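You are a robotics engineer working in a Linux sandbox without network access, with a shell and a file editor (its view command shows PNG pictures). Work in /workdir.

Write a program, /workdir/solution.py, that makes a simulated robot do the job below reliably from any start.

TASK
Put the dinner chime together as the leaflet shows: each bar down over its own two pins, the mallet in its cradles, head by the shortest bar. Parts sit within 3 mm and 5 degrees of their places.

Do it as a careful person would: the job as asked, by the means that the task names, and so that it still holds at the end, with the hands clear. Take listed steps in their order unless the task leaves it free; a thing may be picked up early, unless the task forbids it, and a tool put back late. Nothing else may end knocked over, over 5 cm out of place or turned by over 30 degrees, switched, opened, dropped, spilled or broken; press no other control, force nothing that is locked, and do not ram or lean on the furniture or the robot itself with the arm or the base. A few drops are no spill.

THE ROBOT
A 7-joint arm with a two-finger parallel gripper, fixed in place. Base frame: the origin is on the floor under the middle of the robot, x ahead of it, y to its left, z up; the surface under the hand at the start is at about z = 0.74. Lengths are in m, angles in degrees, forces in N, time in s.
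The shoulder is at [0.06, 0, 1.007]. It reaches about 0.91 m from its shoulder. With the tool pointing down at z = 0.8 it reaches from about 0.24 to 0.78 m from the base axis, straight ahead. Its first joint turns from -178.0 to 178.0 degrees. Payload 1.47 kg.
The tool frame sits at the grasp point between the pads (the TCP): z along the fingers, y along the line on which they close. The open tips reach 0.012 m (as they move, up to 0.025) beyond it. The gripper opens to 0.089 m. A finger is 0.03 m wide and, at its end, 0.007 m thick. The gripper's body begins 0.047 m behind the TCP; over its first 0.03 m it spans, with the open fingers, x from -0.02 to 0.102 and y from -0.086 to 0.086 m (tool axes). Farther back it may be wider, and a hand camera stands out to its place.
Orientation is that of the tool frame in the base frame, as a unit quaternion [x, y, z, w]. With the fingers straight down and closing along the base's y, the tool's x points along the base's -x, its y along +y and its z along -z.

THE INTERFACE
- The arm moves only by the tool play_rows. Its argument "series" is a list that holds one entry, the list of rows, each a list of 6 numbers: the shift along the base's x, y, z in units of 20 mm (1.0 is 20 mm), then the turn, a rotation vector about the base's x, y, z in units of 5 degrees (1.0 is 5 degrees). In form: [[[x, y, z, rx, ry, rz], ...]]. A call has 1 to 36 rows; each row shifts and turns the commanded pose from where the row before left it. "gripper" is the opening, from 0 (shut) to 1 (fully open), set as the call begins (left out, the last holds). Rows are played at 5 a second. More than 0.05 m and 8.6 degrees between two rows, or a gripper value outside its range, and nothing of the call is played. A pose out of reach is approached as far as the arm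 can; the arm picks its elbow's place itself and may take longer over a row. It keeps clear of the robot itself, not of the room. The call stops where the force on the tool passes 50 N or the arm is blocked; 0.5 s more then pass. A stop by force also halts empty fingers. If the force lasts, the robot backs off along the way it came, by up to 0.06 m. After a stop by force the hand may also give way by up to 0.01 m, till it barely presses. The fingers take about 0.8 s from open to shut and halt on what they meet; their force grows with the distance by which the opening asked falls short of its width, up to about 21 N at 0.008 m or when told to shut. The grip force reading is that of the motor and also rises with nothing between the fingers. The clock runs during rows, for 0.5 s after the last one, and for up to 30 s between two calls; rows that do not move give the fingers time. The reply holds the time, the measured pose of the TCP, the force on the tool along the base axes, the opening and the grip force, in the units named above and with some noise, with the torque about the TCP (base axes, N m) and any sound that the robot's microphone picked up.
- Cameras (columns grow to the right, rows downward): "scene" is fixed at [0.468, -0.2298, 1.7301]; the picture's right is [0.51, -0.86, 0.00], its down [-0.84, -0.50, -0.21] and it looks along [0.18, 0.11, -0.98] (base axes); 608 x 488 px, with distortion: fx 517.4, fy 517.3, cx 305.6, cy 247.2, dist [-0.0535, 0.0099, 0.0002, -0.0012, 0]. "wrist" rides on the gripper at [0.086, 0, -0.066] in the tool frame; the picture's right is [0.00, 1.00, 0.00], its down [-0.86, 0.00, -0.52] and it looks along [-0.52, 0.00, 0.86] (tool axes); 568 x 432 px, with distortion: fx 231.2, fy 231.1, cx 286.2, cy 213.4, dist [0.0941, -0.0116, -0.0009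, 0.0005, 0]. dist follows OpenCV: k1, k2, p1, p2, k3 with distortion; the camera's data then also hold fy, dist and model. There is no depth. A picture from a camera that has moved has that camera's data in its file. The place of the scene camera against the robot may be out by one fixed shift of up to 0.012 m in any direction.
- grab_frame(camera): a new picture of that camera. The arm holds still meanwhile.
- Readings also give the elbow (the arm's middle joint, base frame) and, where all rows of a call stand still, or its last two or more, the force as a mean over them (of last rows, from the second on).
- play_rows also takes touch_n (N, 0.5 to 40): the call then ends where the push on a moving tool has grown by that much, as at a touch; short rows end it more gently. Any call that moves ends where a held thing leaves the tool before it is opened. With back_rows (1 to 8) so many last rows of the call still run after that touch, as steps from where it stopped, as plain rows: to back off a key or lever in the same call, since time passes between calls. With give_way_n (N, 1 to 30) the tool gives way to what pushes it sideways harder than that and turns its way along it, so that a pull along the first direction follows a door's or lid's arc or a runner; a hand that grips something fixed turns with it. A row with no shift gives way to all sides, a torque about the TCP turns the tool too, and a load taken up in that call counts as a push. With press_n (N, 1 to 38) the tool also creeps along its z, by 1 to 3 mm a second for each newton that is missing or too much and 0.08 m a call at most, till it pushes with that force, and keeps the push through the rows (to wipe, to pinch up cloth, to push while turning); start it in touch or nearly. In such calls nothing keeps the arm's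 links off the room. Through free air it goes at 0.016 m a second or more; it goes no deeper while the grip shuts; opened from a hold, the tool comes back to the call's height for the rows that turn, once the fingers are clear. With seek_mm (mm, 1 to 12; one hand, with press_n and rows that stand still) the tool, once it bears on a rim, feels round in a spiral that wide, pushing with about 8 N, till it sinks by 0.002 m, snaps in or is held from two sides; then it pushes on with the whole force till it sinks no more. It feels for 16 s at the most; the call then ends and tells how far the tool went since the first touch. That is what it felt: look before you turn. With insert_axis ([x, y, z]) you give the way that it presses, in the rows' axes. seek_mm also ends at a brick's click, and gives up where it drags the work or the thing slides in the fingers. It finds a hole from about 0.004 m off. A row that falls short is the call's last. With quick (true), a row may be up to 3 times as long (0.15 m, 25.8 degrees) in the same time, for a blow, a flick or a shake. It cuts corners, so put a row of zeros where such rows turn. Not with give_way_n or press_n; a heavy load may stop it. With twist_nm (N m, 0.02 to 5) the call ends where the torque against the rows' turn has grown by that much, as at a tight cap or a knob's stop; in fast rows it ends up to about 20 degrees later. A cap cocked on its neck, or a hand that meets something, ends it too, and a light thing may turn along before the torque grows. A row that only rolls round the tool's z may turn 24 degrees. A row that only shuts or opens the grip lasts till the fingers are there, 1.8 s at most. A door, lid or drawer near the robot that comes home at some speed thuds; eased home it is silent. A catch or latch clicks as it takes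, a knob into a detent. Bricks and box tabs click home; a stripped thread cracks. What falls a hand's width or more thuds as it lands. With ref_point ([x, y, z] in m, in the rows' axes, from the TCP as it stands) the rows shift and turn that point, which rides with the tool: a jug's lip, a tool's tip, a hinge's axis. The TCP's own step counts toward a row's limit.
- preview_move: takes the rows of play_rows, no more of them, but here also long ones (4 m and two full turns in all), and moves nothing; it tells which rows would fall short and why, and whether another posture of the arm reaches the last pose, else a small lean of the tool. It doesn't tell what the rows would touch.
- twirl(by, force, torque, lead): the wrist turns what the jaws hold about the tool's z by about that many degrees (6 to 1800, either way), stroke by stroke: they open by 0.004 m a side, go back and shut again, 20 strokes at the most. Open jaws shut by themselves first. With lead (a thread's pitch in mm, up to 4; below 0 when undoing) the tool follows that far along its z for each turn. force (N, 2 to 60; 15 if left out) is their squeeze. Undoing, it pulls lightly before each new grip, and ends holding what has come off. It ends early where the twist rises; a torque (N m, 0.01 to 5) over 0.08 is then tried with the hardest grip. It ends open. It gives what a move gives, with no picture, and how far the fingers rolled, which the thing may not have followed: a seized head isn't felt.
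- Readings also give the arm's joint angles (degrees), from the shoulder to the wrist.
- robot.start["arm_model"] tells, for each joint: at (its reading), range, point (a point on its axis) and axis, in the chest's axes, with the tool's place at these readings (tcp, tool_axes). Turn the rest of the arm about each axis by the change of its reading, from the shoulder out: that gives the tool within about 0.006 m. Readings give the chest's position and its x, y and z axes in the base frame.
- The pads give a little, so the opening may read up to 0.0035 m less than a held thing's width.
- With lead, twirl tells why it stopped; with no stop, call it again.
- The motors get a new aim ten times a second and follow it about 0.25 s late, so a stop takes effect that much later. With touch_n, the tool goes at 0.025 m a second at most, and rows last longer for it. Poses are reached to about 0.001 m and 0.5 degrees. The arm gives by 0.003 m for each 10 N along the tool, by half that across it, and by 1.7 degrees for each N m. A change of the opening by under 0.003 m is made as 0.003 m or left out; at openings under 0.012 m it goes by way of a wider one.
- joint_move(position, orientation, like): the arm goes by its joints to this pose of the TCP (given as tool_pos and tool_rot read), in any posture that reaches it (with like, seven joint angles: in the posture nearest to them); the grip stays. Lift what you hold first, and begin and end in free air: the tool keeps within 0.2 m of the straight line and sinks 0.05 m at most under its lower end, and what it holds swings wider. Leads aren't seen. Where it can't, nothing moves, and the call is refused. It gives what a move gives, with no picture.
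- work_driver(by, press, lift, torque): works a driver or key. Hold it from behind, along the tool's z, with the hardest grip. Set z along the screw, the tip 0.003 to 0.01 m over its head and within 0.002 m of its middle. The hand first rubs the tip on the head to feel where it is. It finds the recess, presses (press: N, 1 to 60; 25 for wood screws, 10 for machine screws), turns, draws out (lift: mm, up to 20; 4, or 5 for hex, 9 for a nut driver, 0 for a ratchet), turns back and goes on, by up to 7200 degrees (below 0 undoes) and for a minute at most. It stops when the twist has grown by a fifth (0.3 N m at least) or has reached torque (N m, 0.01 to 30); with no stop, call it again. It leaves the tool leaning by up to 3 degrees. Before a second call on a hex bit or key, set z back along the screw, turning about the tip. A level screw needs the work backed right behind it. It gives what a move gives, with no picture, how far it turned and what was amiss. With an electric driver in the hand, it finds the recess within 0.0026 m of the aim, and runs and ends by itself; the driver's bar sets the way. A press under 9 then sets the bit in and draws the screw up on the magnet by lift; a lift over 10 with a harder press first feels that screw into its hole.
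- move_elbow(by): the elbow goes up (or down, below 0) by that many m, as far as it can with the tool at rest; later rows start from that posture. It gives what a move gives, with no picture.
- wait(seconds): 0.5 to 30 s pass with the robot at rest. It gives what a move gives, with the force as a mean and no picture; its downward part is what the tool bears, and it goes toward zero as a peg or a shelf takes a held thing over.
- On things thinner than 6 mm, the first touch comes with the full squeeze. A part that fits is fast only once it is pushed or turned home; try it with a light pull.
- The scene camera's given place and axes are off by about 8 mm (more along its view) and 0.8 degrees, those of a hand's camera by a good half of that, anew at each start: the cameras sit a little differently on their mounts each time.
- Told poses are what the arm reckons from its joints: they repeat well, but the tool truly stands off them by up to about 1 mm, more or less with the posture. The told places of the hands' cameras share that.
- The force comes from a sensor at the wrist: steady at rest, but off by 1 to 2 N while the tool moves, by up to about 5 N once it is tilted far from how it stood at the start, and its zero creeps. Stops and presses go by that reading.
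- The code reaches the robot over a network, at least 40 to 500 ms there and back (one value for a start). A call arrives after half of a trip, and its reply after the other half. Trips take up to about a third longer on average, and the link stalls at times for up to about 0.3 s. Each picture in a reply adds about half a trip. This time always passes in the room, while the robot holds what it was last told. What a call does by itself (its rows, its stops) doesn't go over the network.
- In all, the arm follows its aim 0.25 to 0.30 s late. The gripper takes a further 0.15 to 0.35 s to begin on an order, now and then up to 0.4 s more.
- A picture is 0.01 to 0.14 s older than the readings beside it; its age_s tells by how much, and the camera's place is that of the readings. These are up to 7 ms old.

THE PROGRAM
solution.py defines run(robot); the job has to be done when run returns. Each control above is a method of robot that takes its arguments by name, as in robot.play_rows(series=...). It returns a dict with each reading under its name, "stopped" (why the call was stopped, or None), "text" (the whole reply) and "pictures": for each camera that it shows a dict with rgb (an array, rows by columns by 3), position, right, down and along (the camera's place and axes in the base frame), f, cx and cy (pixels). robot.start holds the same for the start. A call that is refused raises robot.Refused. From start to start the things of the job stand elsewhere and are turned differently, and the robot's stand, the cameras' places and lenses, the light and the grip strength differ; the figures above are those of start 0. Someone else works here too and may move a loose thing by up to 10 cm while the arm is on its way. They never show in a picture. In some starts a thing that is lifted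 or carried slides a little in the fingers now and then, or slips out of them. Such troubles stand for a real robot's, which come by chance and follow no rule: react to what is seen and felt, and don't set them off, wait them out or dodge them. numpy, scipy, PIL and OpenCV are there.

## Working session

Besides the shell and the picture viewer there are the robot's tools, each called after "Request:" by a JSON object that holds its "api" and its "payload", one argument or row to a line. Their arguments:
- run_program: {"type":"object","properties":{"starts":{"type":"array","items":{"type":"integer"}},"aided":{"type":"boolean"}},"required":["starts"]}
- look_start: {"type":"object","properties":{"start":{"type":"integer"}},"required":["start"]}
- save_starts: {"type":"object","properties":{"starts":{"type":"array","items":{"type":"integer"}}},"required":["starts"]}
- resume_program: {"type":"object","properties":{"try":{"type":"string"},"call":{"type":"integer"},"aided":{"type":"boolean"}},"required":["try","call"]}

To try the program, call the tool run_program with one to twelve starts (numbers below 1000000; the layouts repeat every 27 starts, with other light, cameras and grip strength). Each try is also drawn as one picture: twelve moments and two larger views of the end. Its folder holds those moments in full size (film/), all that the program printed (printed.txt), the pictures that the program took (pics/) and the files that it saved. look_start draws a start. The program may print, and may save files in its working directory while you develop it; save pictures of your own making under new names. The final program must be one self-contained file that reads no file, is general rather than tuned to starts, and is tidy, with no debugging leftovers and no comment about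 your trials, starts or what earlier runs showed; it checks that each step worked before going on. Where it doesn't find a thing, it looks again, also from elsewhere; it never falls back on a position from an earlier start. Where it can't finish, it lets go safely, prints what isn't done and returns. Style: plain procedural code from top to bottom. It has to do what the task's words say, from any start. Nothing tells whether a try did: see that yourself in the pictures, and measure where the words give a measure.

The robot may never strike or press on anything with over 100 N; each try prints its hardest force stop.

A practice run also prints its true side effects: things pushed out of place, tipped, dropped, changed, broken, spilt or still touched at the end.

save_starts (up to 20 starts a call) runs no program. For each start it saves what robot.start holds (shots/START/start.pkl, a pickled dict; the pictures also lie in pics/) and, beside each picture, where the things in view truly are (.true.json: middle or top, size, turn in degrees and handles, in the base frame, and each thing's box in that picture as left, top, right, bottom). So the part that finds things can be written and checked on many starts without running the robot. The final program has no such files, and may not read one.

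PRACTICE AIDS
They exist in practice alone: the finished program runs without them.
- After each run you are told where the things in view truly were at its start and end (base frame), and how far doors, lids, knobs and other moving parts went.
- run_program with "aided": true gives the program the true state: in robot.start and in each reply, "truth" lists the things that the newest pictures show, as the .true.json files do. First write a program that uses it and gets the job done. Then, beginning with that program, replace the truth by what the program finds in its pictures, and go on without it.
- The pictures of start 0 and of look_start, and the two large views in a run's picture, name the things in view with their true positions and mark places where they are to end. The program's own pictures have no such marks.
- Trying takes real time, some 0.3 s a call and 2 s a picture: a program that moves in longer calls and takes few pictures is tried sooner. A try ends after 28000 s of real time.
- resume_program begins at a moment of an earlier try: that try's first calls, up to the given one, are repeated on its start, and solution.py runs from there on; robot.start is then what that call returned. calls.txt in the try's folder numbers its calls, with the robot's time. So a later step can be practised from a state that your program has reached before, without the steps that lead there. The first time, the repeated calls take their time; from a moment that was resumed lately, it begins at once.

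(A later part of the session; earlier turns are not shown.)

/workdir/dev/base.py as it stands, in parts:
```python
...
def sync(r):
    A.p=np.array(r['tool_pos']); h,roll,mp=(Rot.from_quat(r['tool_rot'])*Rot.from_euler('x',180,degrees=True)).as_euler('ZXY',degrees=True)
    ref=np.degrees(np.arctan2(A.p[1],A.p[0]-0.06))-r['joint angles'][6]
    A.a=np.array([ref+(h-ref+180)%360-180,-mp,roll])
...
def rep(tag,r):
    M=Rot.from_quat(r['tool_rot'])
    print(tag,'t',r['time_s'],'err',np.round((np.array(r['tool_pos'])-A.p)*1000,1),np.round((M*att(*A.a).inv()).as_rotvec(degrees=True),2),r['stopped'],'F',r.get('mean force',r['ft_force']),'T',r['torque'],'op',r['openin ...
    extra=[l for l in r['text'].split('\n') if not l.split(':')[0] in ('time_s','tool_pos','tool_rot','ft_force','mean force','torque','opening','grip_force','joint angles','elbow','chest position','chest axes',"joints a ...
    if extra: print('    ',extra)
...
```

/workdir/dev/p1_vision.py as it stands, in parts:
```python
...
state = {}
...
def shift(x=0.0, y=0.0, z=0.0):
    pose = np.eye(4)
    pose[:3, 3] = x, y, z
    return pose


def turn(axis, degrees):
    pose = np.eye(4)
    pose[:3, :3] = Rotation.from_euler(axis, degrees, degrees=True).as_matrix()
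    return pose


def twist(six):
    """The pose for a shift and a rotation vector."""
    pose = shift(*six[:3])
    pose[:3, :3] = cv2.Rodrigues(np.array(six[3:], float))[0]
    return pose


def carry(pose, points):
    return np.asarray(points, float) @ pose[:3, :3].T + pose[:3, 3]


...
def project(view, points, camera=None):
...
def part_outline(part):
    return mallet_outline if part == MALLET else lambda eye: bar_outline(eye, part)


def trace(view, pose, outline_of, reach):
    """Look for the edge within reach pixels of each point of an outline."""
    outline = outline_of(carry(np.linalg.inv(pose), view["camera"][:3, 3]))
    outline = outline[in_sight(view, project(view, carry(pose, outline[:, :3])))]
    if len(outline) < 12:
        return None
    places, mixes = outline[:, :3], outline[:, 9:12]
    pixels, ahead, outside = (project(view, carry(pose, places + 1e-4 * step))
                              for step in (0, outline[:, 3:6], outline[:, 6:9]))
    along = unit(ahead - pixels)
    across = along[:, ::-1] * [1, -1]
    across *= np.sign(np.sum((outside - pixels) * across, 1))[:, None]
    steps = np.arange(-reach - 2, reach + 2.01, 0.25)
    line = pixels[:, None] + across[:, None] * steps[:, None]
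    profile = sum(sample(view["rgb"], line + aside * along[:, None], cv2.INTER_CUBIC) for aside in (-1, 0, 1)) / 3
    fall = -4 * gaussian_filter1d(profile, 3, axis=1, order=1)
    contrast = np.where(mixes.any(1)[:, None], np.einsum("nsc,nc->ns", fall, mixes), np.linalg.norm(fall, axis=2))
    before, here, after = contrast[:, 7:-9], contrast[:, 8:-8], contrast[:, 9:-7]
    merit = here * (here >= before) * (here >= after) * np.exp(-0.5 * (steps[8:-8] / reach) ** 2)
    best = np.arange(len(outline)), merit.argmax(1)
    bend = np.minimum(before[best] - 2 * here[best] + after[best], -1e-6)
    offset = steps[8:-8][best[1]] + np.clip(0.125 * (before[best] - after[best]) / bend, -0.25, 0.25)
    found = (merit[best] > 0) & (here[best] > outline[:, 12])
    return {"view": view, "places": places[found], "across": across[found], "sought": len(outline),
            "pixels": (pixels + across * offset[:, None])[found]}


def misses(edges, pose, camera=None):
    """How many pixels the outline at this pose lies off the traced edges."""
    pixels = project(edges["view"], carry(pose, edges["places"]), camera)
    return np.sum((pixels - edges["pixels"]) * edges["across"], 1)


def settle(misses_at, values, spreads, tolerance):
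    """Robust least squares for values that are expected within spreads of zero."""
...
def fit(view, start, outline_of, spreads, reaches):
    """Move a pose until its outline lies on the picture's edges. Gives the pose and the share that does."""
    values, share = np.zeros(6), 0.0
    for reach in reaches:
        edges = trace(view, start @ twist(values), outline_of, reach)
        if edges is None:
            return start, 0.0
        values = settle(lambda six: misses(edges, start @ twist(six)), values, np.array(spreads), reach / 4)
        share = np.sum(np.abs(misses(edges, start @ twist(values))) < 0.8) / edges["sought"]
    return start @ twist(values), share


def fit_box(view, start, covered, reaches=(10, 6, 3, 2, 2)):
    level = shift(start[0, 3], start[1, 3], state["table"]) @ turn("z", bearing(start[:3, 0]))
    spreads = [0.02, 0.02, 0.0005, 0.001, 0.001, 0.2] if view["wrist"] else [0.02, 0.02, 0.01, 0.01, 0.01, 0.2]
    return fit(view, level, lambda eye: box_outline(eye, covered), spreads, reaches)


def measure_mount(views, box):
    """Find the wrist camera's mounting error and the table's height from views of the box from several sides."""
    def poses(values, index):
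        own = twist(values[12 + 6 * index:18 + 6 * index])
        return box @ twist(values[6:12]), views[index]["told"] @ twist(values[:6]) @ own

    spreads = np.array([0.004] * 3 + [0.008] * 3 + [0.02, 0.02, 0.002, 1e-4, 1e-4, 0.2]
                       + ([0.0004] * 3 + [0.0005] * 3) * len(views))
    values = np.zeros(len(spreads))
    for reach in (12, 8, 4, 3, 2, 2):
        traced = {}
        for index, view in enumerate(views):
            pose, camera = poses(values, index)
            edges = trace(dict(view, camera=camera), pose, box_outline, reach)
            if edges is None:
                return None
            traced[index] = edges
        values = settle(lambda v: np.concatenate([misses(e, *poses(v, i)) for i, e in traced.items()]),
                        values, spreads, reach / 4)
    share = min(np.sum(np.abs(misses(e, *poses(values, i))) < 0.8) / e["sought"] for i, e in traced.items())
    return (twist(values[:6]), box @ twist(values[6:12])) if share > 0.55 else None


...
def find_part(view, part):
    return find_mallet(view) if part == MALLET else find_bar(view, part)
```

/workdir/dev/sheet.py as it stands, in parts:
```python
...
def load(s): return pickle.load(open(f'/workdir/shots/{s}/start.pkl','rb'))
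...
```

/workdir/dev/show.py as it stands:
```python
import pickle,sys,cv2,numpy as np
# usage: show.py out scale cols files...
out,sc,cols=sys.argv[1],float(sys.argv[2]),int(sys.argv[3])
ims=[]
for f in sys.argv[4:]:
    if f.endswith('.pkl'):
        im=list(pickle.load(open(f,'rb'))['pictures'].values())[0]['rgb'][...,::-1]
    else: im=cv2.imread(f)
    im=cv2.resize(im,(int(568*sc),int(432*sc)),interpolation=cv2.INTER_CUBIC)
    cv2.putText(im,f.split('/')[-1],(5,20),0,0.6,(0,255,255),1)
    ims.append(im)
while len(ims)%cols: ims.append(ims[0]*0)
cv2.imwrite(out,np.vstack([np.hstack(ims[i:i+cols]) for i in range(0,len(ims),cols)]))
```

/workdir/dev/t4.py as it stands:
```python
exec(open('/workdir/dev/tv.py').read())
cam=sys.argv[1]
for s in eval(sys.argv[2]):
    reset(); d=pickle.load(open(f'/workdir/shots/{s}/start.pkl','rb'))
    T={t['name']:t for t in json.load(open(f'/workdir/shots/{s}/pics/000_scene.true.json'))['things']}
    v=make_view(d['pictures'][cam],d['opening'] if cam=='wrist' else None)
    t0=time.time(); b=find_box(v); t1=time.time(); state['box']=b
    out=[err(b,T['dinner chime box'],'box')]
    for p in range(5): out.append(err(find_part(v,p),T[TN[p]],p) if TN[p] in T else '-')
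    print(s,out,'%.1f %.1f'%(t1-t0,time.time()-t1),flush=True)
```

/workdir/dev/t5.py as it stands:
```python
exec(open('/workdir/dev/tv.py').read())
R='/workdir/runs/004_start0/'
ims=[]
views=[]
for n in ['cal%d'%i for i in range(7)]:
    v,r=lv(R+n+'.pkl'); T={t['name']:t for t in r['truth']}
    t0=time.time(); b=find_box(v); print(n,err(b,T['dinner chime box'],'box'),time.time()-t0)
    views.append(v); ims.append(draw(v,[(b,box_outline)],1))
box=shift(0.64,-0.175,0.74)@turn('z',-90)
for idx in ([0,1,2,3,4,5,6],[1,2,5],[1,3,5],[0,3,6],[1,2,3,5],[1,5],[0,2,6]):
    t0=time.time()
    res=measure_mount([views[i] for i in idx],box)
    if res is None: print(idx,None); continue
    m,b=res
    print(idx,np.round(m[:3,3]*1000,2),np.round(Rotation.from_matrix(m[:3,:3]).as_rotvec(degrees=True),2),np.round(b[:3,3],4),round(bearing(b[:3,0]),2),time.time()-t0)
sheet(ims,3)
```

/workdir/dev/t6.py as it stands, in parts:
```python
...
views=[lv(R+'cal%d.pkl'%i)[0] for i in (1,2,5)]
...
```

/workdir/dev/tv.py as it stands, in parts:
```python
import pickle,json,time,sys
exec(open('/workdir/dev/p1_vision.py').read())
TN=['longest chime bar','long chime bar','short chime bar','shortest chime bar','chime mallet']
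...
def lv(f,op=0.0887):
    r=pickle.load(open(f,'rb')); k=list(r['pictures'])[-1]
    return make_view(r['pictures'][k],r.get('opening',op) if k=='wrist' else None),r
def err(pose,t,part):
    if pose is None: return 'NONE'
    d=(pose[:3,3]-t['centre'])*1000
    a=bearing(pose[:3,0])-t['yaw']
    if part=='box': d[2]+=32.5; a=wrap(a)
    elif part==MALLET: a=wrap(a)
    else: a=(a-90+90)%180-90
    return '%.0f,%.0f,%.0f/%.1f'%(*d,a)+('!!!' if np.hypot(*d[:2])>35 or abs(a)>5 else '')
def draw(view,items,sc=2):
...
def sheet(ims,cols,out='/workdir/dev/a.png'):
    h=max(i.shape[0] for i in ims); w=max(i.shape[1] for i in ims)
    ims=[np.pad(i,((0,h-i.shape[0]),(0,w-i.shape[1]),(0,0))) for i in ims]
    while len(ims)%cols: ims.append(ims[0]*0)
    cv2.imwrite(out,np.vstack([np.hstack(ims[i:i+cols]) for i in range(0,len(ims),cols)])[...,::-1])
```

View /workdir/dev/a.png

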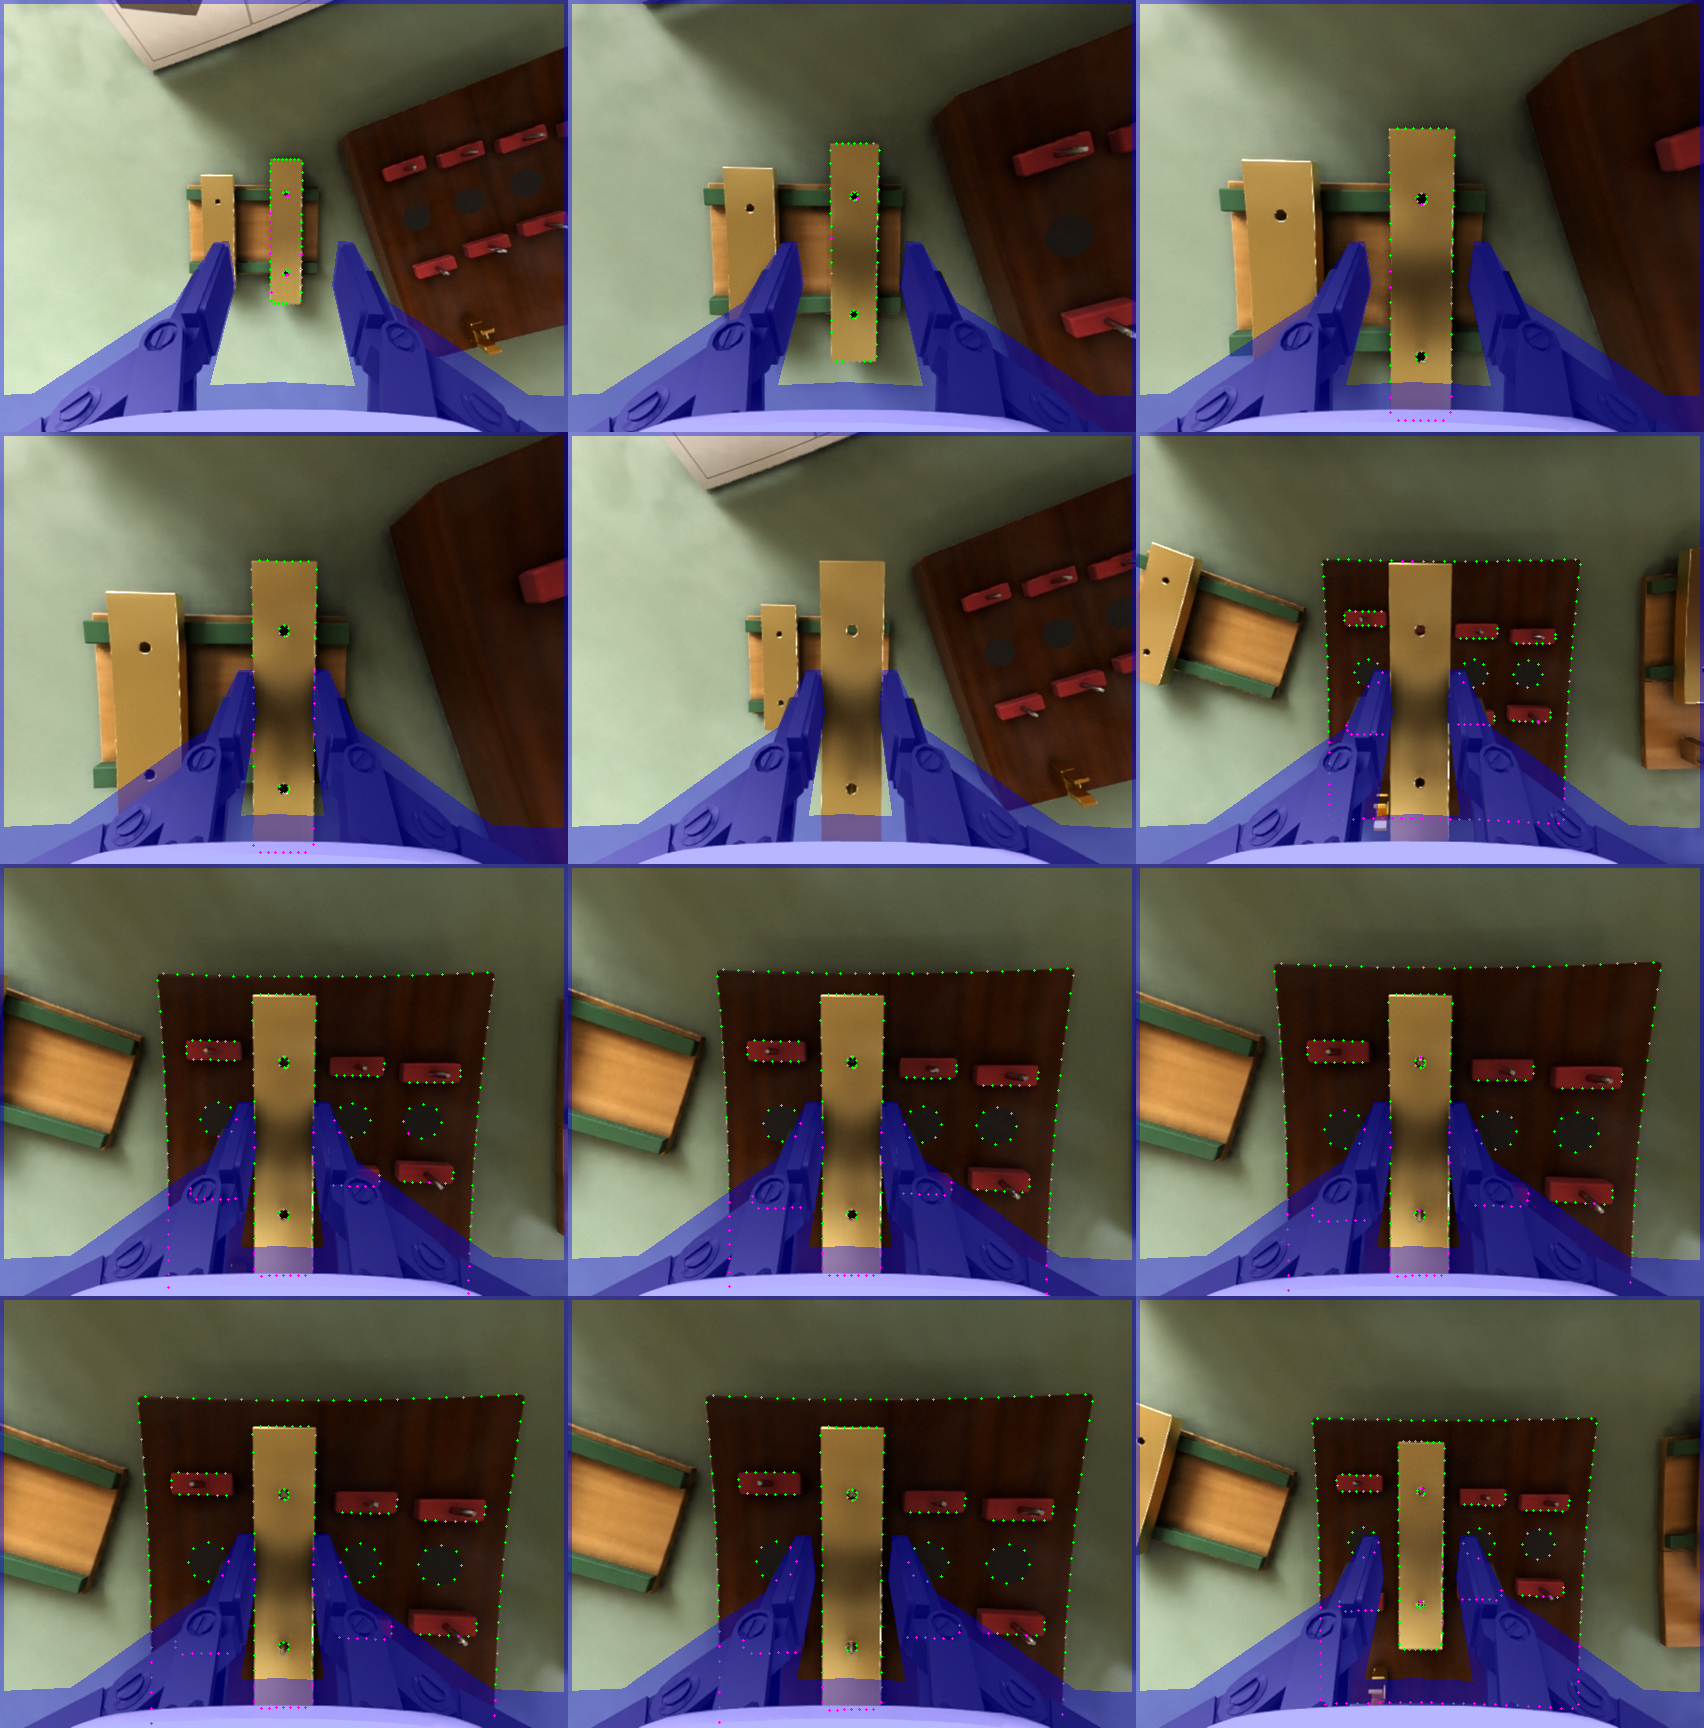

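```bash
cd /workdir; cat > dev/t7.py <<'E'
exec(open('/workdir/dev/tv.py').read())
R='/workdir/runs/005_start23/'
ims=[]
box=None
for n,op in [('m0',.04),('m1',.04),('m2',.04),('m3',.0101),('m4',.0101),('m5',.0101),('m6',.0101),('m7',.0101),('m8',.03),('m9',.03),('look0',.0887),('look1',.0887)]:
    v,r=lv(R+n+'.pkl',op); T={t['name']:t for t in r['truth']}
    items=[]
    if n in('m5','m6','m7','m8','m9'):
        t=T['dinner chime box']
        b,s=fit_box(v,shift(*t['centre'])@turn('z',t['yaw']),set()); print('  box',err(b,t,'box'),s); items.append((b,box_outline)); state['box']=b
    part=4 if n[0]=='m' else 0
    t0=time.time(); p=find_part(v,part); print(n,err(p,T[TN[part]],part),round(time.time()-t0,2),T[TN[part]]['centre'])
    if p is None and part==4:
        t=T[TN[4]]; p=shift(*t['centre'])@turn('z',t['yaw'])
    if p is not None:
        p2,sh=fit(v,p,part_outline(part),[.01,.01,.01,1e-4,.1,.1],(8,5,3,2,2)); print('   share',sh,np.round(p2[:3,3],4),np.round(p2[2,:2]*57.3,2))
        items.append((p2,part_outline(part)))
    ims.append(draw(v,items,1))
sheet(ims,3)
E
python3 dev/t7.py
```

```text
m0 4,4,5/-0.5 0.22 [0.406, -0.326, 0.75]
   share 1.0 [ 0.4095 -0.3224  0.7548] [ 3.48 -0.04]
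m1 3,4,4/-0.5 0.15 [0.406, -0.326, 0.75]
   share 1.0 [ 0.409  -0.3224  0.7539] [3.6 0. ]
m2 3,3,1/-0.5 0.14 [0.406, -0.326, 0.75]
   share 1.0 [ 0.4087 -0.3229  0.7514] [ 4.68 -0.05]
m3 3,4,3/-0.5 0.14 [0.406, -0.327, 0.75]
   share 0.918918918918919 [ 0.4091 -0.3227  0.7531] [ 3.4 -0. ]
m4 NONE 0.11 [0.405, -0.327, 0.87]
   share 0.9166666666666666 [ 0.4086 -0.3227  0.8714] [4.65 0.02]
  box 2,4,2/0.0 0.922077922077922
m5 NONE 0.31 [0.557, -0.21, 0.858]
   share 0.918918918918919 [ 0.5589 -0.2057  0.8611] [0.69 0.  ]
  box 2,4,1/-0.0 0.9553571428571429
m6 NONE 0.29 [0.557, -0.21, 0.82]
   share 0.9459459459459459 [ 0.5589 -0.2061  0.8225] [1.12 0.  ]
  box 2,4,1/0.0 0.9466666666666667
m7 2,4,4/-0.1 0.28 [0.557, -0.21, 0.8]
   share 0.918918918918919 [ 0.5595 -0.2058  0.804 ] [0.29 0.  ]
  box 2,4,1/0.1 0.9459459459459459
m8 2,4,3/0.1 0.28 [0.557, -0.21, 0.8]
   share 0.9777777777777777 [ 0.5591 -0.2058  0.8038] [ 0.56 -0.01]
  box 2,4,2/0.0 0.9640718562874252
m9 3,5,3/0.1 0.33 [0.557, -0.21, 0.8]
   share 0.9833333333333333 [ 0.5596 -0.2054  0.8052] [ 0.36 -0.01]
look0 -1,1,-5/1.0 0.21 [0.751, -0.476, 0.756]
   share 0.7741935483870968 [ 0.7495 -0.4746  0.7507] [-4.59 -0.9 ]
look1 -2,3,-0/-0.5 0.18 [0.751, -0.476, 0.756]
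   share 1.0 [ 0.7485 -0.4726  0.7559] [-0.01 -0.46]
```

View /workdir/dev/a.png

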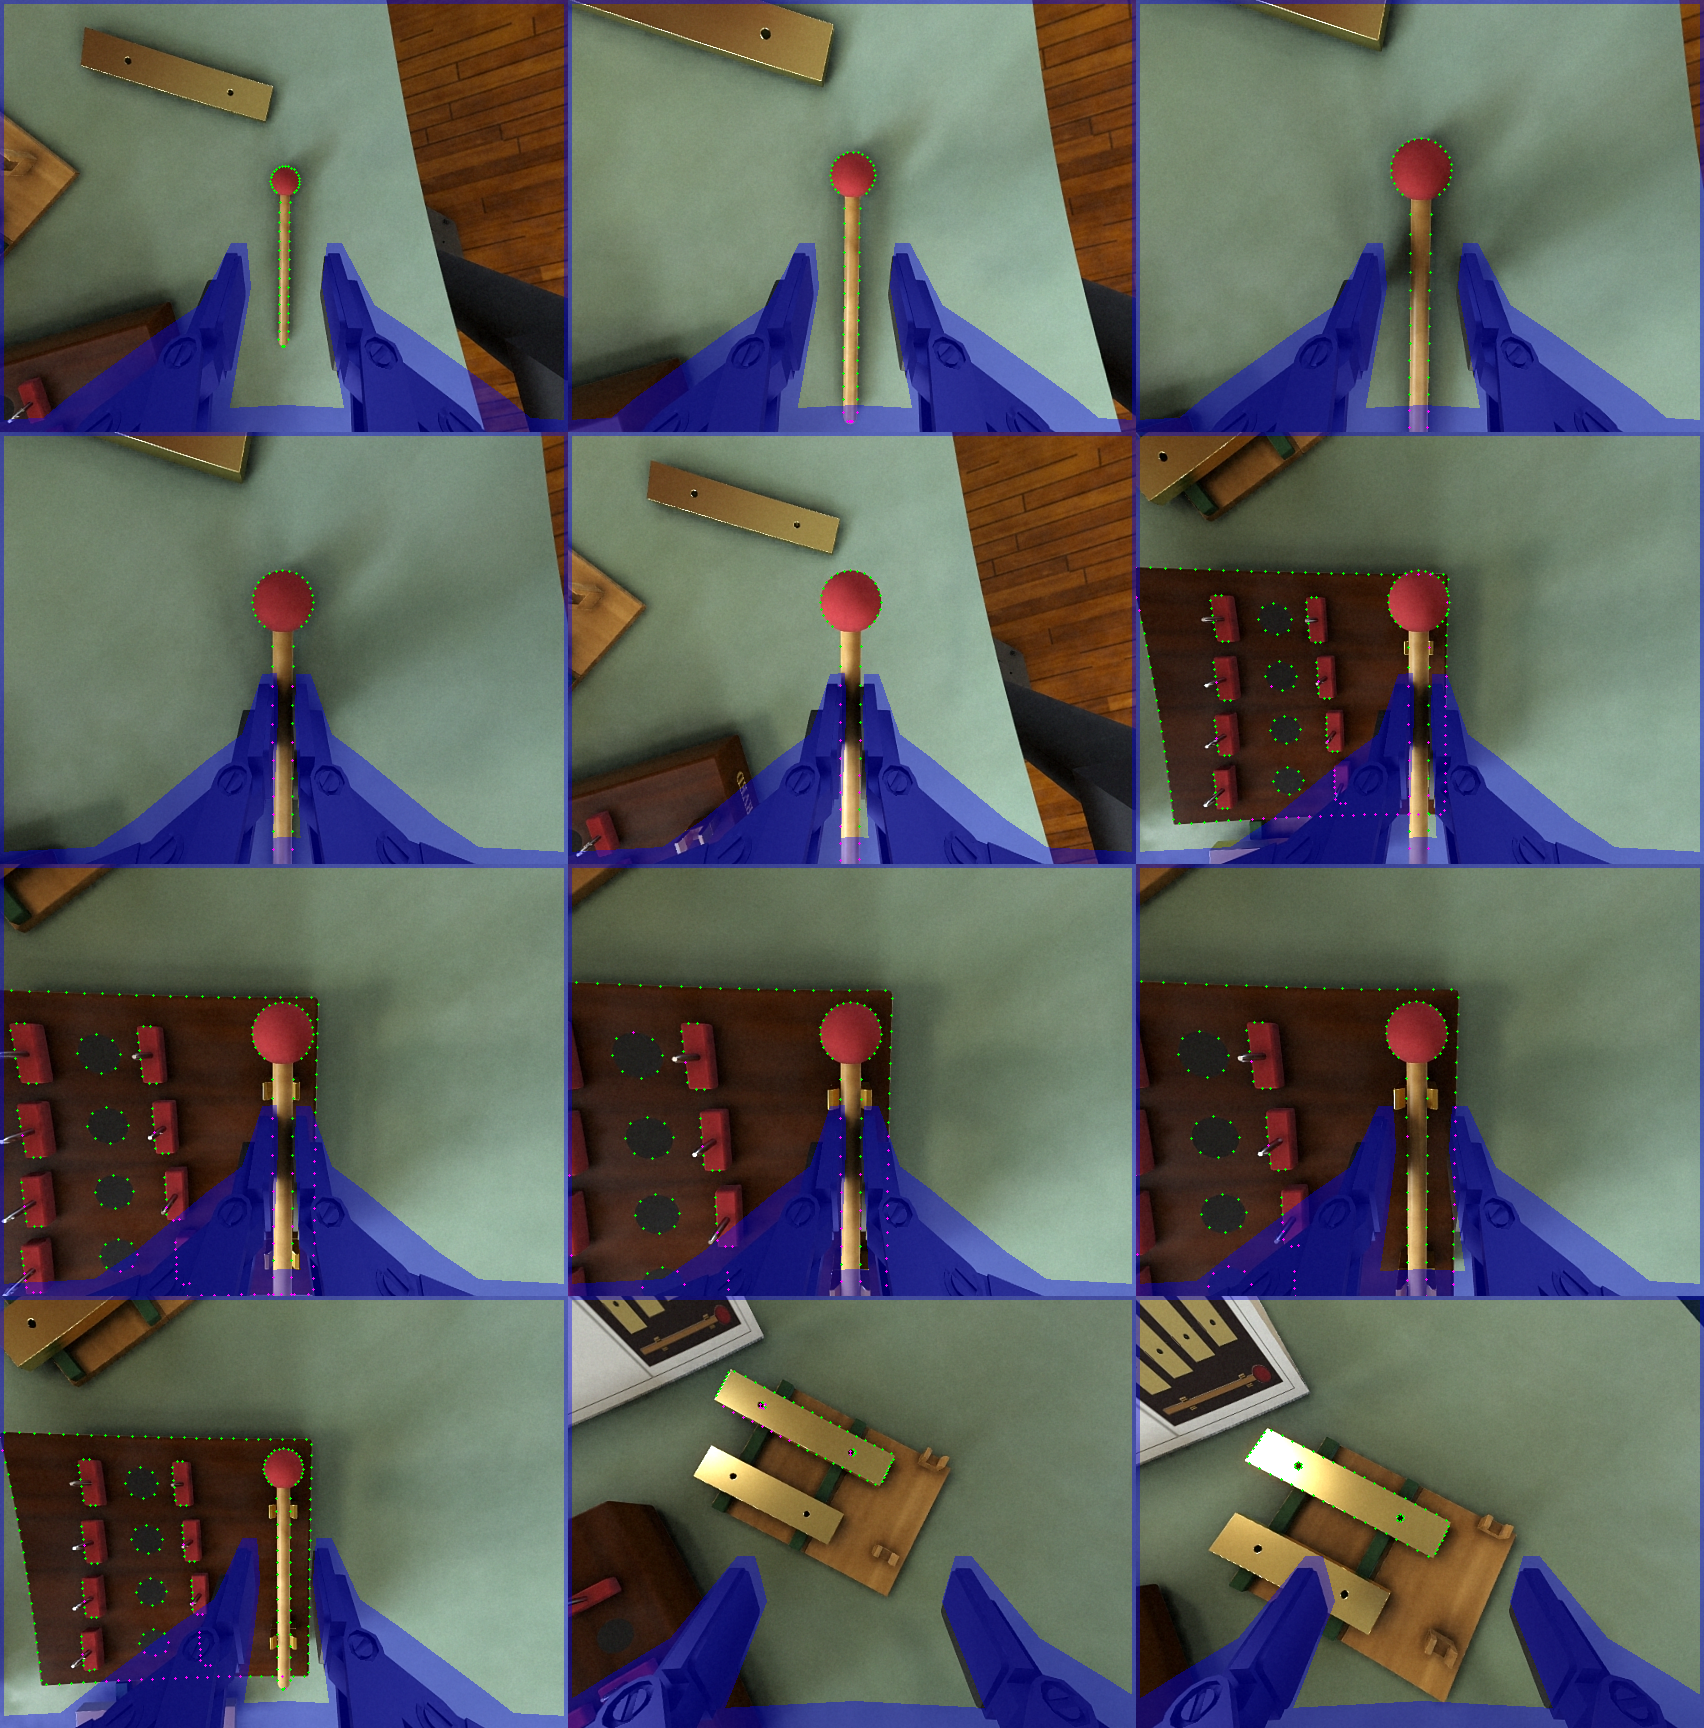

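```bash
cd /workdir; python3 - <<'E'
import pickle
r=pickle.load(open('shots/0/start.pkl','rb'))
print(r['arm_model'])
for s in range(0,40,3):
    r=pickle.load(open(f'shots/{s}/start.pkl','rb')); print(s,r['tool_pos'],r['tool_rot'],r['joint angles'],r['chest position'])
s=open('dev/p1_vision.py').read()
s=s.replace('''    return {"view": view, "places": places[found], "across": across[found], "sought": len(outline),
            "pixels": (pixels + across * offset[:, None])[found]}
''','''    return {"view": view, "places": places, "across": across, "pixels": pixels + across * offset[:, None],
            "found": found, "bright_inside": np.sign(fall[best].sum(1)), "endwise": np.abs(outline[:, 6]) > 0.7}
''')
s=s.replace('''def misses(edges, pose, camera=None):
    """How many pixels the outline at this pose lies off the traced edges."""
    pixels = project(edges["view"], carry(pose, edges["places"]), camera)
    return np.sum((pixels - edges["pixels"]) * edges["across"], 1)
''','''def misses(edges, pose, bloom=0.0, camera=None):
    """How many pixels the outline at this pose lies off the traced edges. Bright areas look larger by bloom."""
    pixels = project(edges["view"], carry(pose, edges["places"]), camera)
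    miss = np.sum((pixels - edges["pixels"]) * edges["across"], 1) + bloom * edges["bright_inside"]
    return np.where(edges["found"], miss, 9.0)


def agreement(edges, miss):
    """The share of an outline that lies on edges; its ends count as much as its sides."""
    close = np.abs(miss) < 0.8
    return np.mean([close[group].sum() / max(group.sum(), 4) for group in (edges["endwise"], ~edges["endwise"])])
''')
s=s.replace('''    values, share = np.zeros(6), 0.0
    for reach in reaches:
        edges = trace(view, start @ twist(values), outline_of, reach)
        if edges is None:
            return start, 0.0
        values = settle(lambda six: misses(edges, start @ twist(six)), values, np.array(spreads), reach / 4)
        share = np.sum(np.abs(misses(edges, start @ twist(values))) < 0.8) / edges["sought"]
    return start @ twist(values), share
''','''    def misses_at(seven):
        return misses(edges, start @ twist(seven[:6]), seven[6])

    values = np.zeros(7)
    for reach in reaches:
        edges = trace(view, start @ twist(values[:6]), outline_of, reach)
        if edges is None:
            return start, 0.0
        values = settle(misses_at, values, np.append(spreads, 0.15), reach / 4)
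    return start @ twist(values[:6]), agreement(edges, misses_at(values))
''')
s=s.replace('''        return box @ twist(values[6:12]), views[index]["told"] @ twist(values[:6]) @ own
''','''        return box @ twist(values[6:12]), values[-1], views[index]["told"] @ twist(values[:6]) @ own
''')
s=s.replace('''[0.0005] * 3) * len(views))''','''[0.0005] * 3) * len(views) + [0.15])''')
s=s.replace("pose, camera = poses(values, index)","pose, _, camera = poses(values, index)")
s=s.replace('''min(np.sum(np.abs(misses(e, *poses(values, i))) < 0.8) / e["sought"] for i, e in traced.items())''','''min(agreement(e, misses(e, *poses(values, i))) for i, e in traced.items())''')
open('dev/p1_vision.py','w').write(s)
E
python3 dev/t5.py | tail -7; python3 dev/t6.py;  python3 dev/t7.py
```

```text
{'at': [-48.57, 1.36, -0.46, 103.09, 0.01, 75.54, 130.97], 'range': [[-175.0, 175.0], [-116.0, 118.0], [-175.0, 175.0], [-3.0, 181.0], [-175.0, 175.0], [-95.0, 178.0], [-175.0, 175.0]], 'point': [[0.06, 0.0, 0.0], [0.06, 0.0, 0.0], [0.0646, -0.0052, 0.2929], [0.099, -0.0448, 0.2917], [0.3292, -0.3099, 0.2812], [0.3292, -0.3099, 0.2812], [0.379, -0.3673, 0.1842]], 'axis': [[0.0, 0.0, 1.0], [0.7498, 0.6617, 0.0], [0.0157, -0.0178, 0.9997], [0.755, 0.6557, -0.0002], [0.6349, -0.7311, -0.2496], [0.755, 0.6557, -0.0001], [0.0, -0.0002, -1.0]], 'slides': [False, False, False, False, False, False, False], 'tcp': [0.379, -0.3673, 0.0344], 'tool_axes': [[-1.0, 0.0, 0.0], [0.0, 1.0, -0.0002], [0.0, -0.0002, -1.0]]}
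0 [0.379, -0.3673, 1.0413] [0.0, 1.0, 0.0, 0.0] [-48.6, 1.4, -0.5, 103.1, 0.0, 75.5, 131.0] [0.0, 0.0001, 1.007]
3 [0.3906, 0.0296, 1.0742] [0.0, 1.0, 0.0, 0.0] [75.0, -48.8, -44.7, 123.7, -32.0, 94.6, -140.9] [-0.0001, -0.0, 1.007]
6 [0.3781, -0.36, 1.0365] [0.0, 1.0, 0.0, 0.0] [-47.3, 0.2, -1.3, 105.2, 0.0, 74.6, 131.5] [-0.0001, -0.0, 1.0069]
9 [0.4136, 0.0441, 1.0674] [0.001, 1.0, 0.0, 0.0] [81.0, -46.3, -49.4, 121.2, -33.3, 92.6, -139.6] [0.0002, -0.0001, 1.0071]
12 [0.4054, -0.2984, 0.9968] [0.0, 1.0, 0.0, 0.0] [-41.4, -3.5, 0.6, 116.0, 0.0, 67.6, 139.2] [0.0, 0.0, 1.0069]
15 [0.4248, -0.1828, 1.0268] [0.0, 1.0, 0.0, -0.001] [-43.8, -14.1, 15.4, 121.2, 3.9, 72.5, 150.0] [0.0, -0.0, 1.007]
18 [0.4062, -0.2817, 1.0609] [0.0, 1.0, 0.0, 0.0] [-36.1, -6.5, -2.9, 108.6, -0.3, 77.8, 141.1] [0.0, -0.0001, 1.0071]
21 [0.4451, -0.1251, 1.0526] [-0.001, 1.0, 0.0, 0.0] [-44.0, -15.9, 22.7, 117.9, 6.2, 76.8, 156.5] [-0.0002, -0.0001, 1.007]
24 [0.3986, 0.2346, 1.0811] [0.001, 1.0, 0.001, 0.001] [50.9, -13.5, -14.1, 111.9, -3.3, 81.1, -142.2] [0.0002, 0.0002, 1.007]
27 [0.3778, 0.101, 1.1035] [-0.001, 1.0, 0.001, -0.001] [69.9, -36.8, -35.5, 119.5, -20.2, 91.7, -140.5] [-0.0, -0.0, 1.007]
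30 [0.4674, 0.0269, 1.021] [0.0, 1.0, 0.0, 0.001] [86.1, -41.5, -62.8, 119.7, -36.3, 83.8, -144.8] [0.0, -0.0001, 1.0071]
33 [0.1843, -0.4252, 1.0233] [0.001, 1.0, 0.0, 0.0] [-73.4, -6.8, -0.3, 115.1, 0.0, 71.7, 106.4] [0.0001, 0.0001, 1.0069]
36 [0.2915, -0.3301, 1.0452] [0.0, 1.0, 0.0, 0.0] [-55.2, -14.8, 0.2, 119.4, 0.1, 75.3, 125.0] [-0.0, -0.0, 1.0069]
39 [0.4587, -0.2475, 1.0253] [0.0, 1.0, 0.0, 0.0] [-32.0, -1.7, 0.2, 109.2, 0.0, 72.5, 148.2] [0.0001, -0.0001, 1.0071]
[0, 1, 2, 3, 4, 5, 6] [ 1.76  1.4  -3.2 ] [-0.04 -0.11 -0.17] [ 0.6373 -0.178   0.7393] -91.26 0.7964057922363281
[1, 2, 5] [ 1.8   1.51 -3.23] [-0.04 -0.12 -0.  ] [ 0.6373 -0.178   0.7392] -91.41 0.22725963592529297
[1, 3, 5] [ 1.82  1.48 -3.22] [-0.03 -0.12 -0.02] [ 0.6373 -0.178   0.7392] -91.4 0.2255394458770752
[0, 3, 6] [ 1.88  1.22 -2.93] [-0.05 -0.15 -0.09] [ 0.6373 -0.178   0.7391] -91.34 0.22201967239379883
[1, 2, 3, 5] [ 1.84  1.49 -3.24] [-0.04 -0.13 -0.01] [ 0.6373 -0.178   0.7392] -91.41 0.3458216190338135
[1, 5] [ 1.78  1.51 -3.21] [-0.04 -0.1  -0.01] [ 0.6373 -0.178   0.7392] -91.4 0.1283714771270752
[0, 2, 6] [ 2.    1.34 -3.23] [-0.07 -0.18 -0.01] [ 0.6373 -0.178   0.7394] -91.42 0.22193360328674316
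pre0 -0,-0,2/-0.1 0.16
   share 0.8308080808080808 [0.6826 0.0095 0.7584] [ 1.89 -0.34]
pre1 -1,-1,0/-0.3 0.11
   share 0.9659090909090908 [0.6824 0.0094 0.7565] [-0.43  0.54]
pre2 -1,-0,1/-0.2 0.08
   share 0.9170454545454545 [0.6823 0.0096 0.7567] [-0.24 -0.48]
held0 -0,0,1/-0.1 0.1
   share 0.9838709677419355 [0.6827 0.0103 0.7565] [ 0.02 -0.91]
held1 -0,-0,0/-0.2 0.09
   share 0.9838709677419355 [0.682  0.0107 0.7665] [ 0.22 -1.56]
held2 NONE 0.13
over0 NONE 0.12
   box (array([-0.12, -0.13,  0.07]), array([ 0.04, -0.  , -0.09])) 0.9833287024173382
over1 -1,0,0/-0.2 0.1
   share 0.9545454545454546 [ 0.6564 -0.1546  0.8134] [0.16 1.96]
   box (array([-0.24, -0.33,  0.13]), array([0.06, 0.01, 0.01])) 0.975
   vs seat (array([-1.08,  0.57, 19.54]), array([ 1.95, -0.09,  0.17]))
down3 -0,-0,0/-0.2 0.1
   share 0.9545454545454546 [ 0.6569 -0.1552  0.8053] [-0.31 -1.79]
   box (array([-0.23, -0.31, -0.02]), array([ 0.04,  0.  , -0.03])) 0.9916666666666667
   vs seat (array([-6.200e-01,  1.000e-02,  1.162e+01]), array([ 1.79, -0.26,  0.21]))
down9 0,-0,0/-0.2 0.1
   share 0.9545454545454546 [ 0.6573 -0.1551  0.795 ] [0.3  1.49]
   box (array([-0.03, -0.28,  0.01]), array([0.05, 0.01, 0.01])) 0.9833333333333334
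   vs seat (array([-0.28,  0.31,  1.35]), array([ 1.48, -0.25,  0.21]))
down11 -0,-0,1/-0.2 0.1
   share 0.9251336898395721 [ 0.6576 -0.1552  0.7948] [0.13 2.02]
   box (array([-0.19, -0.22, -0.03]), array([0.04, 0.  , 0.01])) 0.9916666666666667
   vs seat (array([0.01, 0.07, 1.11]), array([ 2.02, -0.09,  0.22]))
rel -0,-0,1/-0.2 0.1
   share 0.884090909090909 [ 0.6569 -0.1553  0.7955] [-0.15  0.59]
   box (array([-0.2 , -0.26,  0.02]), array([0.05, 0.01, 0.01])) 0.9912280701754386
   vs seat (array([-0.67, -0.01,  1.81]), array([0.58, 0.21, 0.24]))
after -0,-0,2/-0.3 0.13
   share 0.8825757575757576 [ 0.6569 -0.1554  0.7959] [-1.05  0.07]
   box (array([-0.09, -0.14,  0.13]), array([ 0.04,  0.01, -0.01])) 0.9830508474576272
   vs seat (array([-0.81, -0.04,  2.06]), array([-0.07, -1.01,  0.11]))
m0 4,4,5/-0.5 0.2 [0.406, -0.326, 0.75]
   share 1.0 [ 0.4095 -0.3224  0.755 ] [ 3.6  -0.05]
m1 3,4,4/-0.5 0.14 [0.406, -0.326, 0.75]
   share 1.0 [ 0.409  -0.3224  0.7538] [3.62 0.  ]
m2 3,3,1/-0.5 0.13 [0.406, -0.326, 0.75]
   share 1.0 [ 0.4087 -0.3229  0.7514] [ 4.68 -0.05]
m3 3,4,3/-0.5 0.13 [0.406, -0.327, 0.75]
   share 0.9464285714285714 [ 0.4091 -0.3227  0.7531] [ 3.48 -0.  ]
m4 NONE 0.09 [0.405, -0.327, 0.87]
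   share 0.9444444444444444 [ 0.4086 -0.3227  0.8714] [4.68 0.02]
  box 2,4,2/0.0 0.9216877637130801
m5 NONE 0.29 [0.557, -0.21, 0.858]
   share 0.9464285714285714 [ 0.5589 -0.2057  0.8611] [0.71 0.  ]
  box 2,4,1/-0.0 0.956140350877193
m6 NONE 0.27 [0.557, -0.21, 0.82]
   share 0.9285714285714286 [ 0.5588 -0.2061  0.824 ] [0.05 0.  ]
  box 2,4,1/0.0 0.953125
m7 2,4,4/-0.1 0.25 [0.557, -0.21, 0.8]
   share 0.9464285714285714 [ 0.5595 -0.2058  0.804 ] [0.31 0.  ]
  box 2,4,1/0.1 0.9393939393939394
m8 2,4,3/0.1 0.26 [0.557, -0.21, 0.8]
   share 0.9861111111111112 [ 0.5591 -0.2058  0.8037] [ 0.65 -0.01]
  box 2,4,2/0.0 0.9667397660818713
m9 3,5,3/0.1 0.32 [0.557, -0.21, 0.8]
   share 0.9534161490683231 [ 0.5596 -0.2054  0.8051] [ 0.25 -0.01]
look0 -2,1,-5/1.0 0.2 [0.751, -0.476, 0.756]
   share 0.8308080808080808 [ 0.7495 -0.4747  0.7508] [-4.63 -1.03]
look1 -2,3,-0/-0.5 0.18 [0.751, -0.476, 0.756]
   share 1.0 [ 0.7486 -0.4726  0.7559] [-0.08 -0.45]
```

```bash
cd /workdir; python3 - <<'E'
s=open('dev/p1_vision.py').read()
s=s.replace('''"found": found, "bright_inside": np.sign(fall[best].sum(1)), "endwise"''','''"found": found, "endwise"''')
s=s.replace('''def misses(edges, pose, bloom=0.0, camera=None):
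    """How many pixels the outline at this pose lies off the traced edges. Bright areas look larger by bloom."""
    pixels = project(edges["view"], carry(pose, edges["places"]), camera)
    miss = np.sum((pixels - edges["pixels"]) * edges["across"], 1) + bloom * edges["bright_inside"]
    return np.where(edges["found"], miss, 9.0)
''','''def misses(edges, pose, camera=None):
    """How many pixels the outline at this pose lies off the traced edges; infinitely many counts as nine."""
    pixels = project(edges["view"], carry(pose, edges["places"]), camera)
    return np.where(edges["found"], np.sum((pixels - edges["pixels"]) * edges["across"], 1), 9.0)
'''.replace("; infinitely many counts as nine","; a constant where none was found"))
s=s.replace('''    def misses_at(seven):
        return misses(edges, start @ twist(seven[:6]), seven[6])

    values = np.zeros(7)
    for reach in reaches:
        edges = trace(view, start @ twist(values[:6]), outline_of, reach)
        if edges is None:
            return start, 0.0
        values = settle(misses_at, values, np.append(spreads, 0.15), reach / 4)
    return start @ twist(values[:6]), agreement(edges, misses_at(values))
''','''    values = np.zeros(6)
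    for reach in reaches:
        edges = trace(view, start @ twist(values), outline_of, reach)
        if edges is None:
            return start, 0.0
        values = settle(lambda six: misses(edges, start @ twist(six)), values, np.array(spreads), reach / 4)
    pose = start @ twist(values)
    return pose, agreement(edges, misses(edges, pose))
''')
s=s.replace("values[-1], views[index]","views[index]").replace(" * len(views) + [0.15])"," * len(views))").replace("pose, _, camera = poses","pose, camera = poses")
open('dev/p1_vision.py','w').write(s)
E
python3 dev/t4.py scene 'range(40)'
```

```text
0 ['-10,6,0/-0.6', '-12,3,-8/-0.1', '-9,7,1/-0.7', '-11,3,-9/-0.2', '-8,7,3/-1.2', '-14,7,3/-0.7'] 0.8 1.1
1 ['5,1,-1/0.7', '9,-2,-2/0.6', '11,7,-12/-0.2', '9,-1,-3/0.8', '13,10,-18/-0.5', '4,-1,1/-0.8'] 0.7 1.2
2 ['16,6,-19/-0.9', '7,-0,-7/-1.0', '17,12,-23/1.3', '10,-0,-11/-1.0', '18,13,-24/-0.0', '6,2,1/-1.3'] 0.7 1.7
3 ['7,7,-3/-0.2', '8,6,-6/-0.3', '12,17,-26/0.2', '9,6,-7/-0.2', '13,21,-32/-0.2', '7,7,0/0.3'] 0.8 1.2
4 ['-14,-2,12/-0.6', '-9,-9,-7/-0.2', '-10,-1,6/-0.5', '-7,-8,-9/-0.1', '-8,-1,5/-0.9', '-19,3,28/0.4'] 0.7 1.2
5 ['8,-9,-11/-0.3', '11,-16,-18/0.7', '15,-7,-27/0.0', '14,-17,-27/-0.3', '16,-6,-32/0.1', '7,-12,-18/-0.5'] 0.7 1.2
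6 ['20,-3,-1/-0.5', '23,-6,-8/-0.6', '24,2,-19/-0.2', '24,-6,-11/-0.7', '26,5,-30/-0.2', '20,-3,-3/0.3'] 0.7 1.4
7 ['0,7,4/0.4', '9,4,-8/0.3', '5,10,-5/0.7', '11,3,-14/0.9', '7,12,-13/0.6', '1,5,3/0.3'] 0.8 1.3
8 ['-6,-2,12/-0.1', '10,-23,-26/0.2', '4,-1,-10/-0.1', '1,-11,-6/-0.3', '7,1,-15/-0.5', 'NONE'] 0.8 1.6
9 ['9,17,4/-0.7', '8,16,-1/-0.8', '11,18,5/-0.7', '8,17,-0/-0.6', '12,19,5/-0.6', '10,14,-20/-1.9'] 0.8 1.3
10 ['NONE', '12,9,8/0.3', '9,15,-1/0.5', 'NONE', '8,16,-3/0.4', '17,0,-18/1.1'] 0.8 0.9
11 ['10,14,17/-0.2', '12,13,11/0.6', '6,10,30/0.2', '11,13,15/0.6', '16,28,-2/2.0', '9,13,17/-0.0'] 0.7 1.2
12 ['-8,-22,0/1.0', '-2,-25,-6/1.2', 'NONE', '-1,-26,-13/1.0', '-8,-16,-24/-0.4', '-5,-30,-17/-0.4'] 0.7 1.0
13 ['-15,3,5/0.4', '-3,-3,-18/0.3', '-11,5,-6/-0.3', '-7,0,-9/-0.2', '-11,5,-4/-0.3', '-13,2,12/-0.1'] 0.7 1.0
14 ['16,-8,-8/-0.5', '17,-15,-6/-0.8', '29,2,-22/-0.8', '19,-12,-9/-0.7', '26,5,-17/-0.1', '9,-15,5/-0.0'] 0.7 1.4
15 ['-0,-1,6/0.0', '5,-7,-9/-0.1', '3,3,-7/-0.0', '6,-5,-10/-0.6', '5,8,-21/-0.2', '-0,-1,0/-0.2'] 0.7 1.2
16 ['20,4,18/-0.6', '23,-1,6/-1.0', '23,6,18/-0.3', '22,1,10/-1.1', '29,8,3/-0.4', '16,8,25/0.4'] 0.7 1.0
17 ['-10,23,-32/-0.4', '-2,14,-55/-0.2', '-7,25,-32/-0.5', '0,16,-57/-0.0', '-5,26,-33/-0.5', '-15,26,-22/-0.3'] 0.7 1.1
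18 ['-10,9,5/0.3', '-7,5,-2/0.2', '-13,9,5/0.8', '-7,7,-0/0.3', '-12,12,-3/0.7', 'NONE'] 0.7 1.1
19 ['12,-7,-1/-0.8', '8,-13,7/-1.4', '19,3,-23/-1.0', '8,-12,8/-1.3', '22,10,-31/-1.7', '5,-8,2/-1.2'] 0.7 1.2
20 ['-8,1,-3/-0.3', '-5,-3,-17/-0.2', '-1,4,-12/-0.1', '-6,-1,-11/-0.2', '1,7,-18/0.0', '-11,2,9/-1.4'] 0.7 1.3
21 ['-3,-7,-4/0.5', '-2,-9,-7/0.3', '-0,-4,-10/-0.3', '-3,-8,-1/0.4', 'NONE', '-5,-7,-4/0.0'] 0.7 1.2
22 ['-4,27,9/0.1', '-2,25,2/0.1', '-6,24,25/0.7', '-2,26,3/-0.1', '-2,38,-7/0.7!!!', '-5,24,2/-0.4'] 0.7 1.2
23 ['-1,-1,9/0.8', '2,-2,9/0.3', '3,-1,-4/0.8', '2,-2,10/0.1', '3,0,-8/0.8', '0,-5,2/0.1'] 0.7 1.1
24 ['4,10,-6/-0.1', '12,6,-25/0.1', '6,12,-8/0.4', '13,7,-25/0.1', '11,21,-36/0.6', '5,10,-5/0.5'] 0.7 1.2
25 ['-0,7,7/-0.3', '8,-6,-18/-0.2', '5,8,4/0.1', '8,-5,-17/-0.2', '7,9,-1/0.2', '-1,5,1/-0.4'] 0.7 1.2
26 ['-10,-11,-12/-0.9', '-18,-7,7/0.0', '-10,-8,-10/-0.1', '-18,-7,7/-0.1', '-10,-7,-8/-0.2', '-13,-25,-28/0.2'] 0.8 1.2
27 ['-1,-16,8/-1.0', '-2,-23,6/-0.4', '5,-14,0/-0.5', '0,-22,1/-0.4', '8,-13,-6/-0.6', '-5,-12,16/-0.9'] 0.8 1.2
28 ['3,-11,-1/0.5', '12,-17,-14/0.6', '12,-5,-20/-0.8', '12,-14,-13/0.5', 'NONE', '3,-12,4/-0.0'] 0.7 1.0
29 ['5,25,1/0.0', '3,16,6/-0.1', '2,28,4/0.8', '2,16,9/-0.0', '2,36,4/0.9!!!', '2,18,-1/0.1'] 0.7 1.6
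30 ['4,0,7/-0.4', '13,-6,-11/-0.4', '13,5,-11/-0.2', '13,-4,-10/-0.4', '14,8,-13/-0.4', '8,-1,-1/-1.4'] 0.7 1.0
31 ['3,10,-18/-0.2', '5,7,-27/-0.1', '4,14,-25/-0.2', '6,8,-28/0.1', '7,17,-32/-0.5', '1,11,-7/0.5'] 0.7 1.0
32 ['6,12,5/0.2', '16,7,-16/-0.0', '16,15,-18/0.4', 'NONE', '16,16,-20/0.5', '9,12,6/-0.4'] 0.8 1.1
33 ['7,-5,15/0.9', 'NONE', '3,-2,14/1.3', 'NONE', '4,-2,5/1.1', '7,-8,23/1.3'] 0.8 1.0
34 ['0,-2,4/-0.1', '-0,-8,8/-0.3', '3,3,-0/-0.2', '0,-6,9/-0.3', '6,10,-10/-0.8', '-6,-6,20/-1.0'] 0.7 1.3
35 ['13,-19,-17/-0.3', 'NONE', '8,-10,0/-0.7', '13,-23,-16/1.3', '15,-15,-15/-0.5', '14,-33,-33/-1.2!!!'] 0.7 1.2
36 ['-3,24,2/-0.4', '-3,21,-5/-0.1', '-2,26,6/-0.6', '-4,22,1/-0.3', '-1,30,5/-1.8', '-5,21,2/0.3'] 0.7 1.6
37 ['13,9,6/-0.1', '12,8,-2/-0.2', 'NONE', '14,8,-5/-0.3', '21,11,-6/-1.3', '20,2,-31/-2.1'] 0.8 1.5
38 ['-4,-5,1/-0.0', '-0,-6,-4/0.9', '-10,-9,13/0.4', '-1,-6,-2/1.0', '-2,10,-13/0.9', '-2,-8,2/-1.0'] 0.8 1.1
39 ['18,16,-12/0.4', '14,8,1/0.4', 'NONE', '13,8,3/0.4', 'NONE', '9,7,4/0.1'] 0.8 1.3
```

```bash
cd /workdir; python3 dev/show.py dev/a.png 0.9 4 $(for s in 8 10 12 18 21 28 32 33 35 37 39; do echo shots/$s/pics/000_scene.png; done)
```

```text
(no output)
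```

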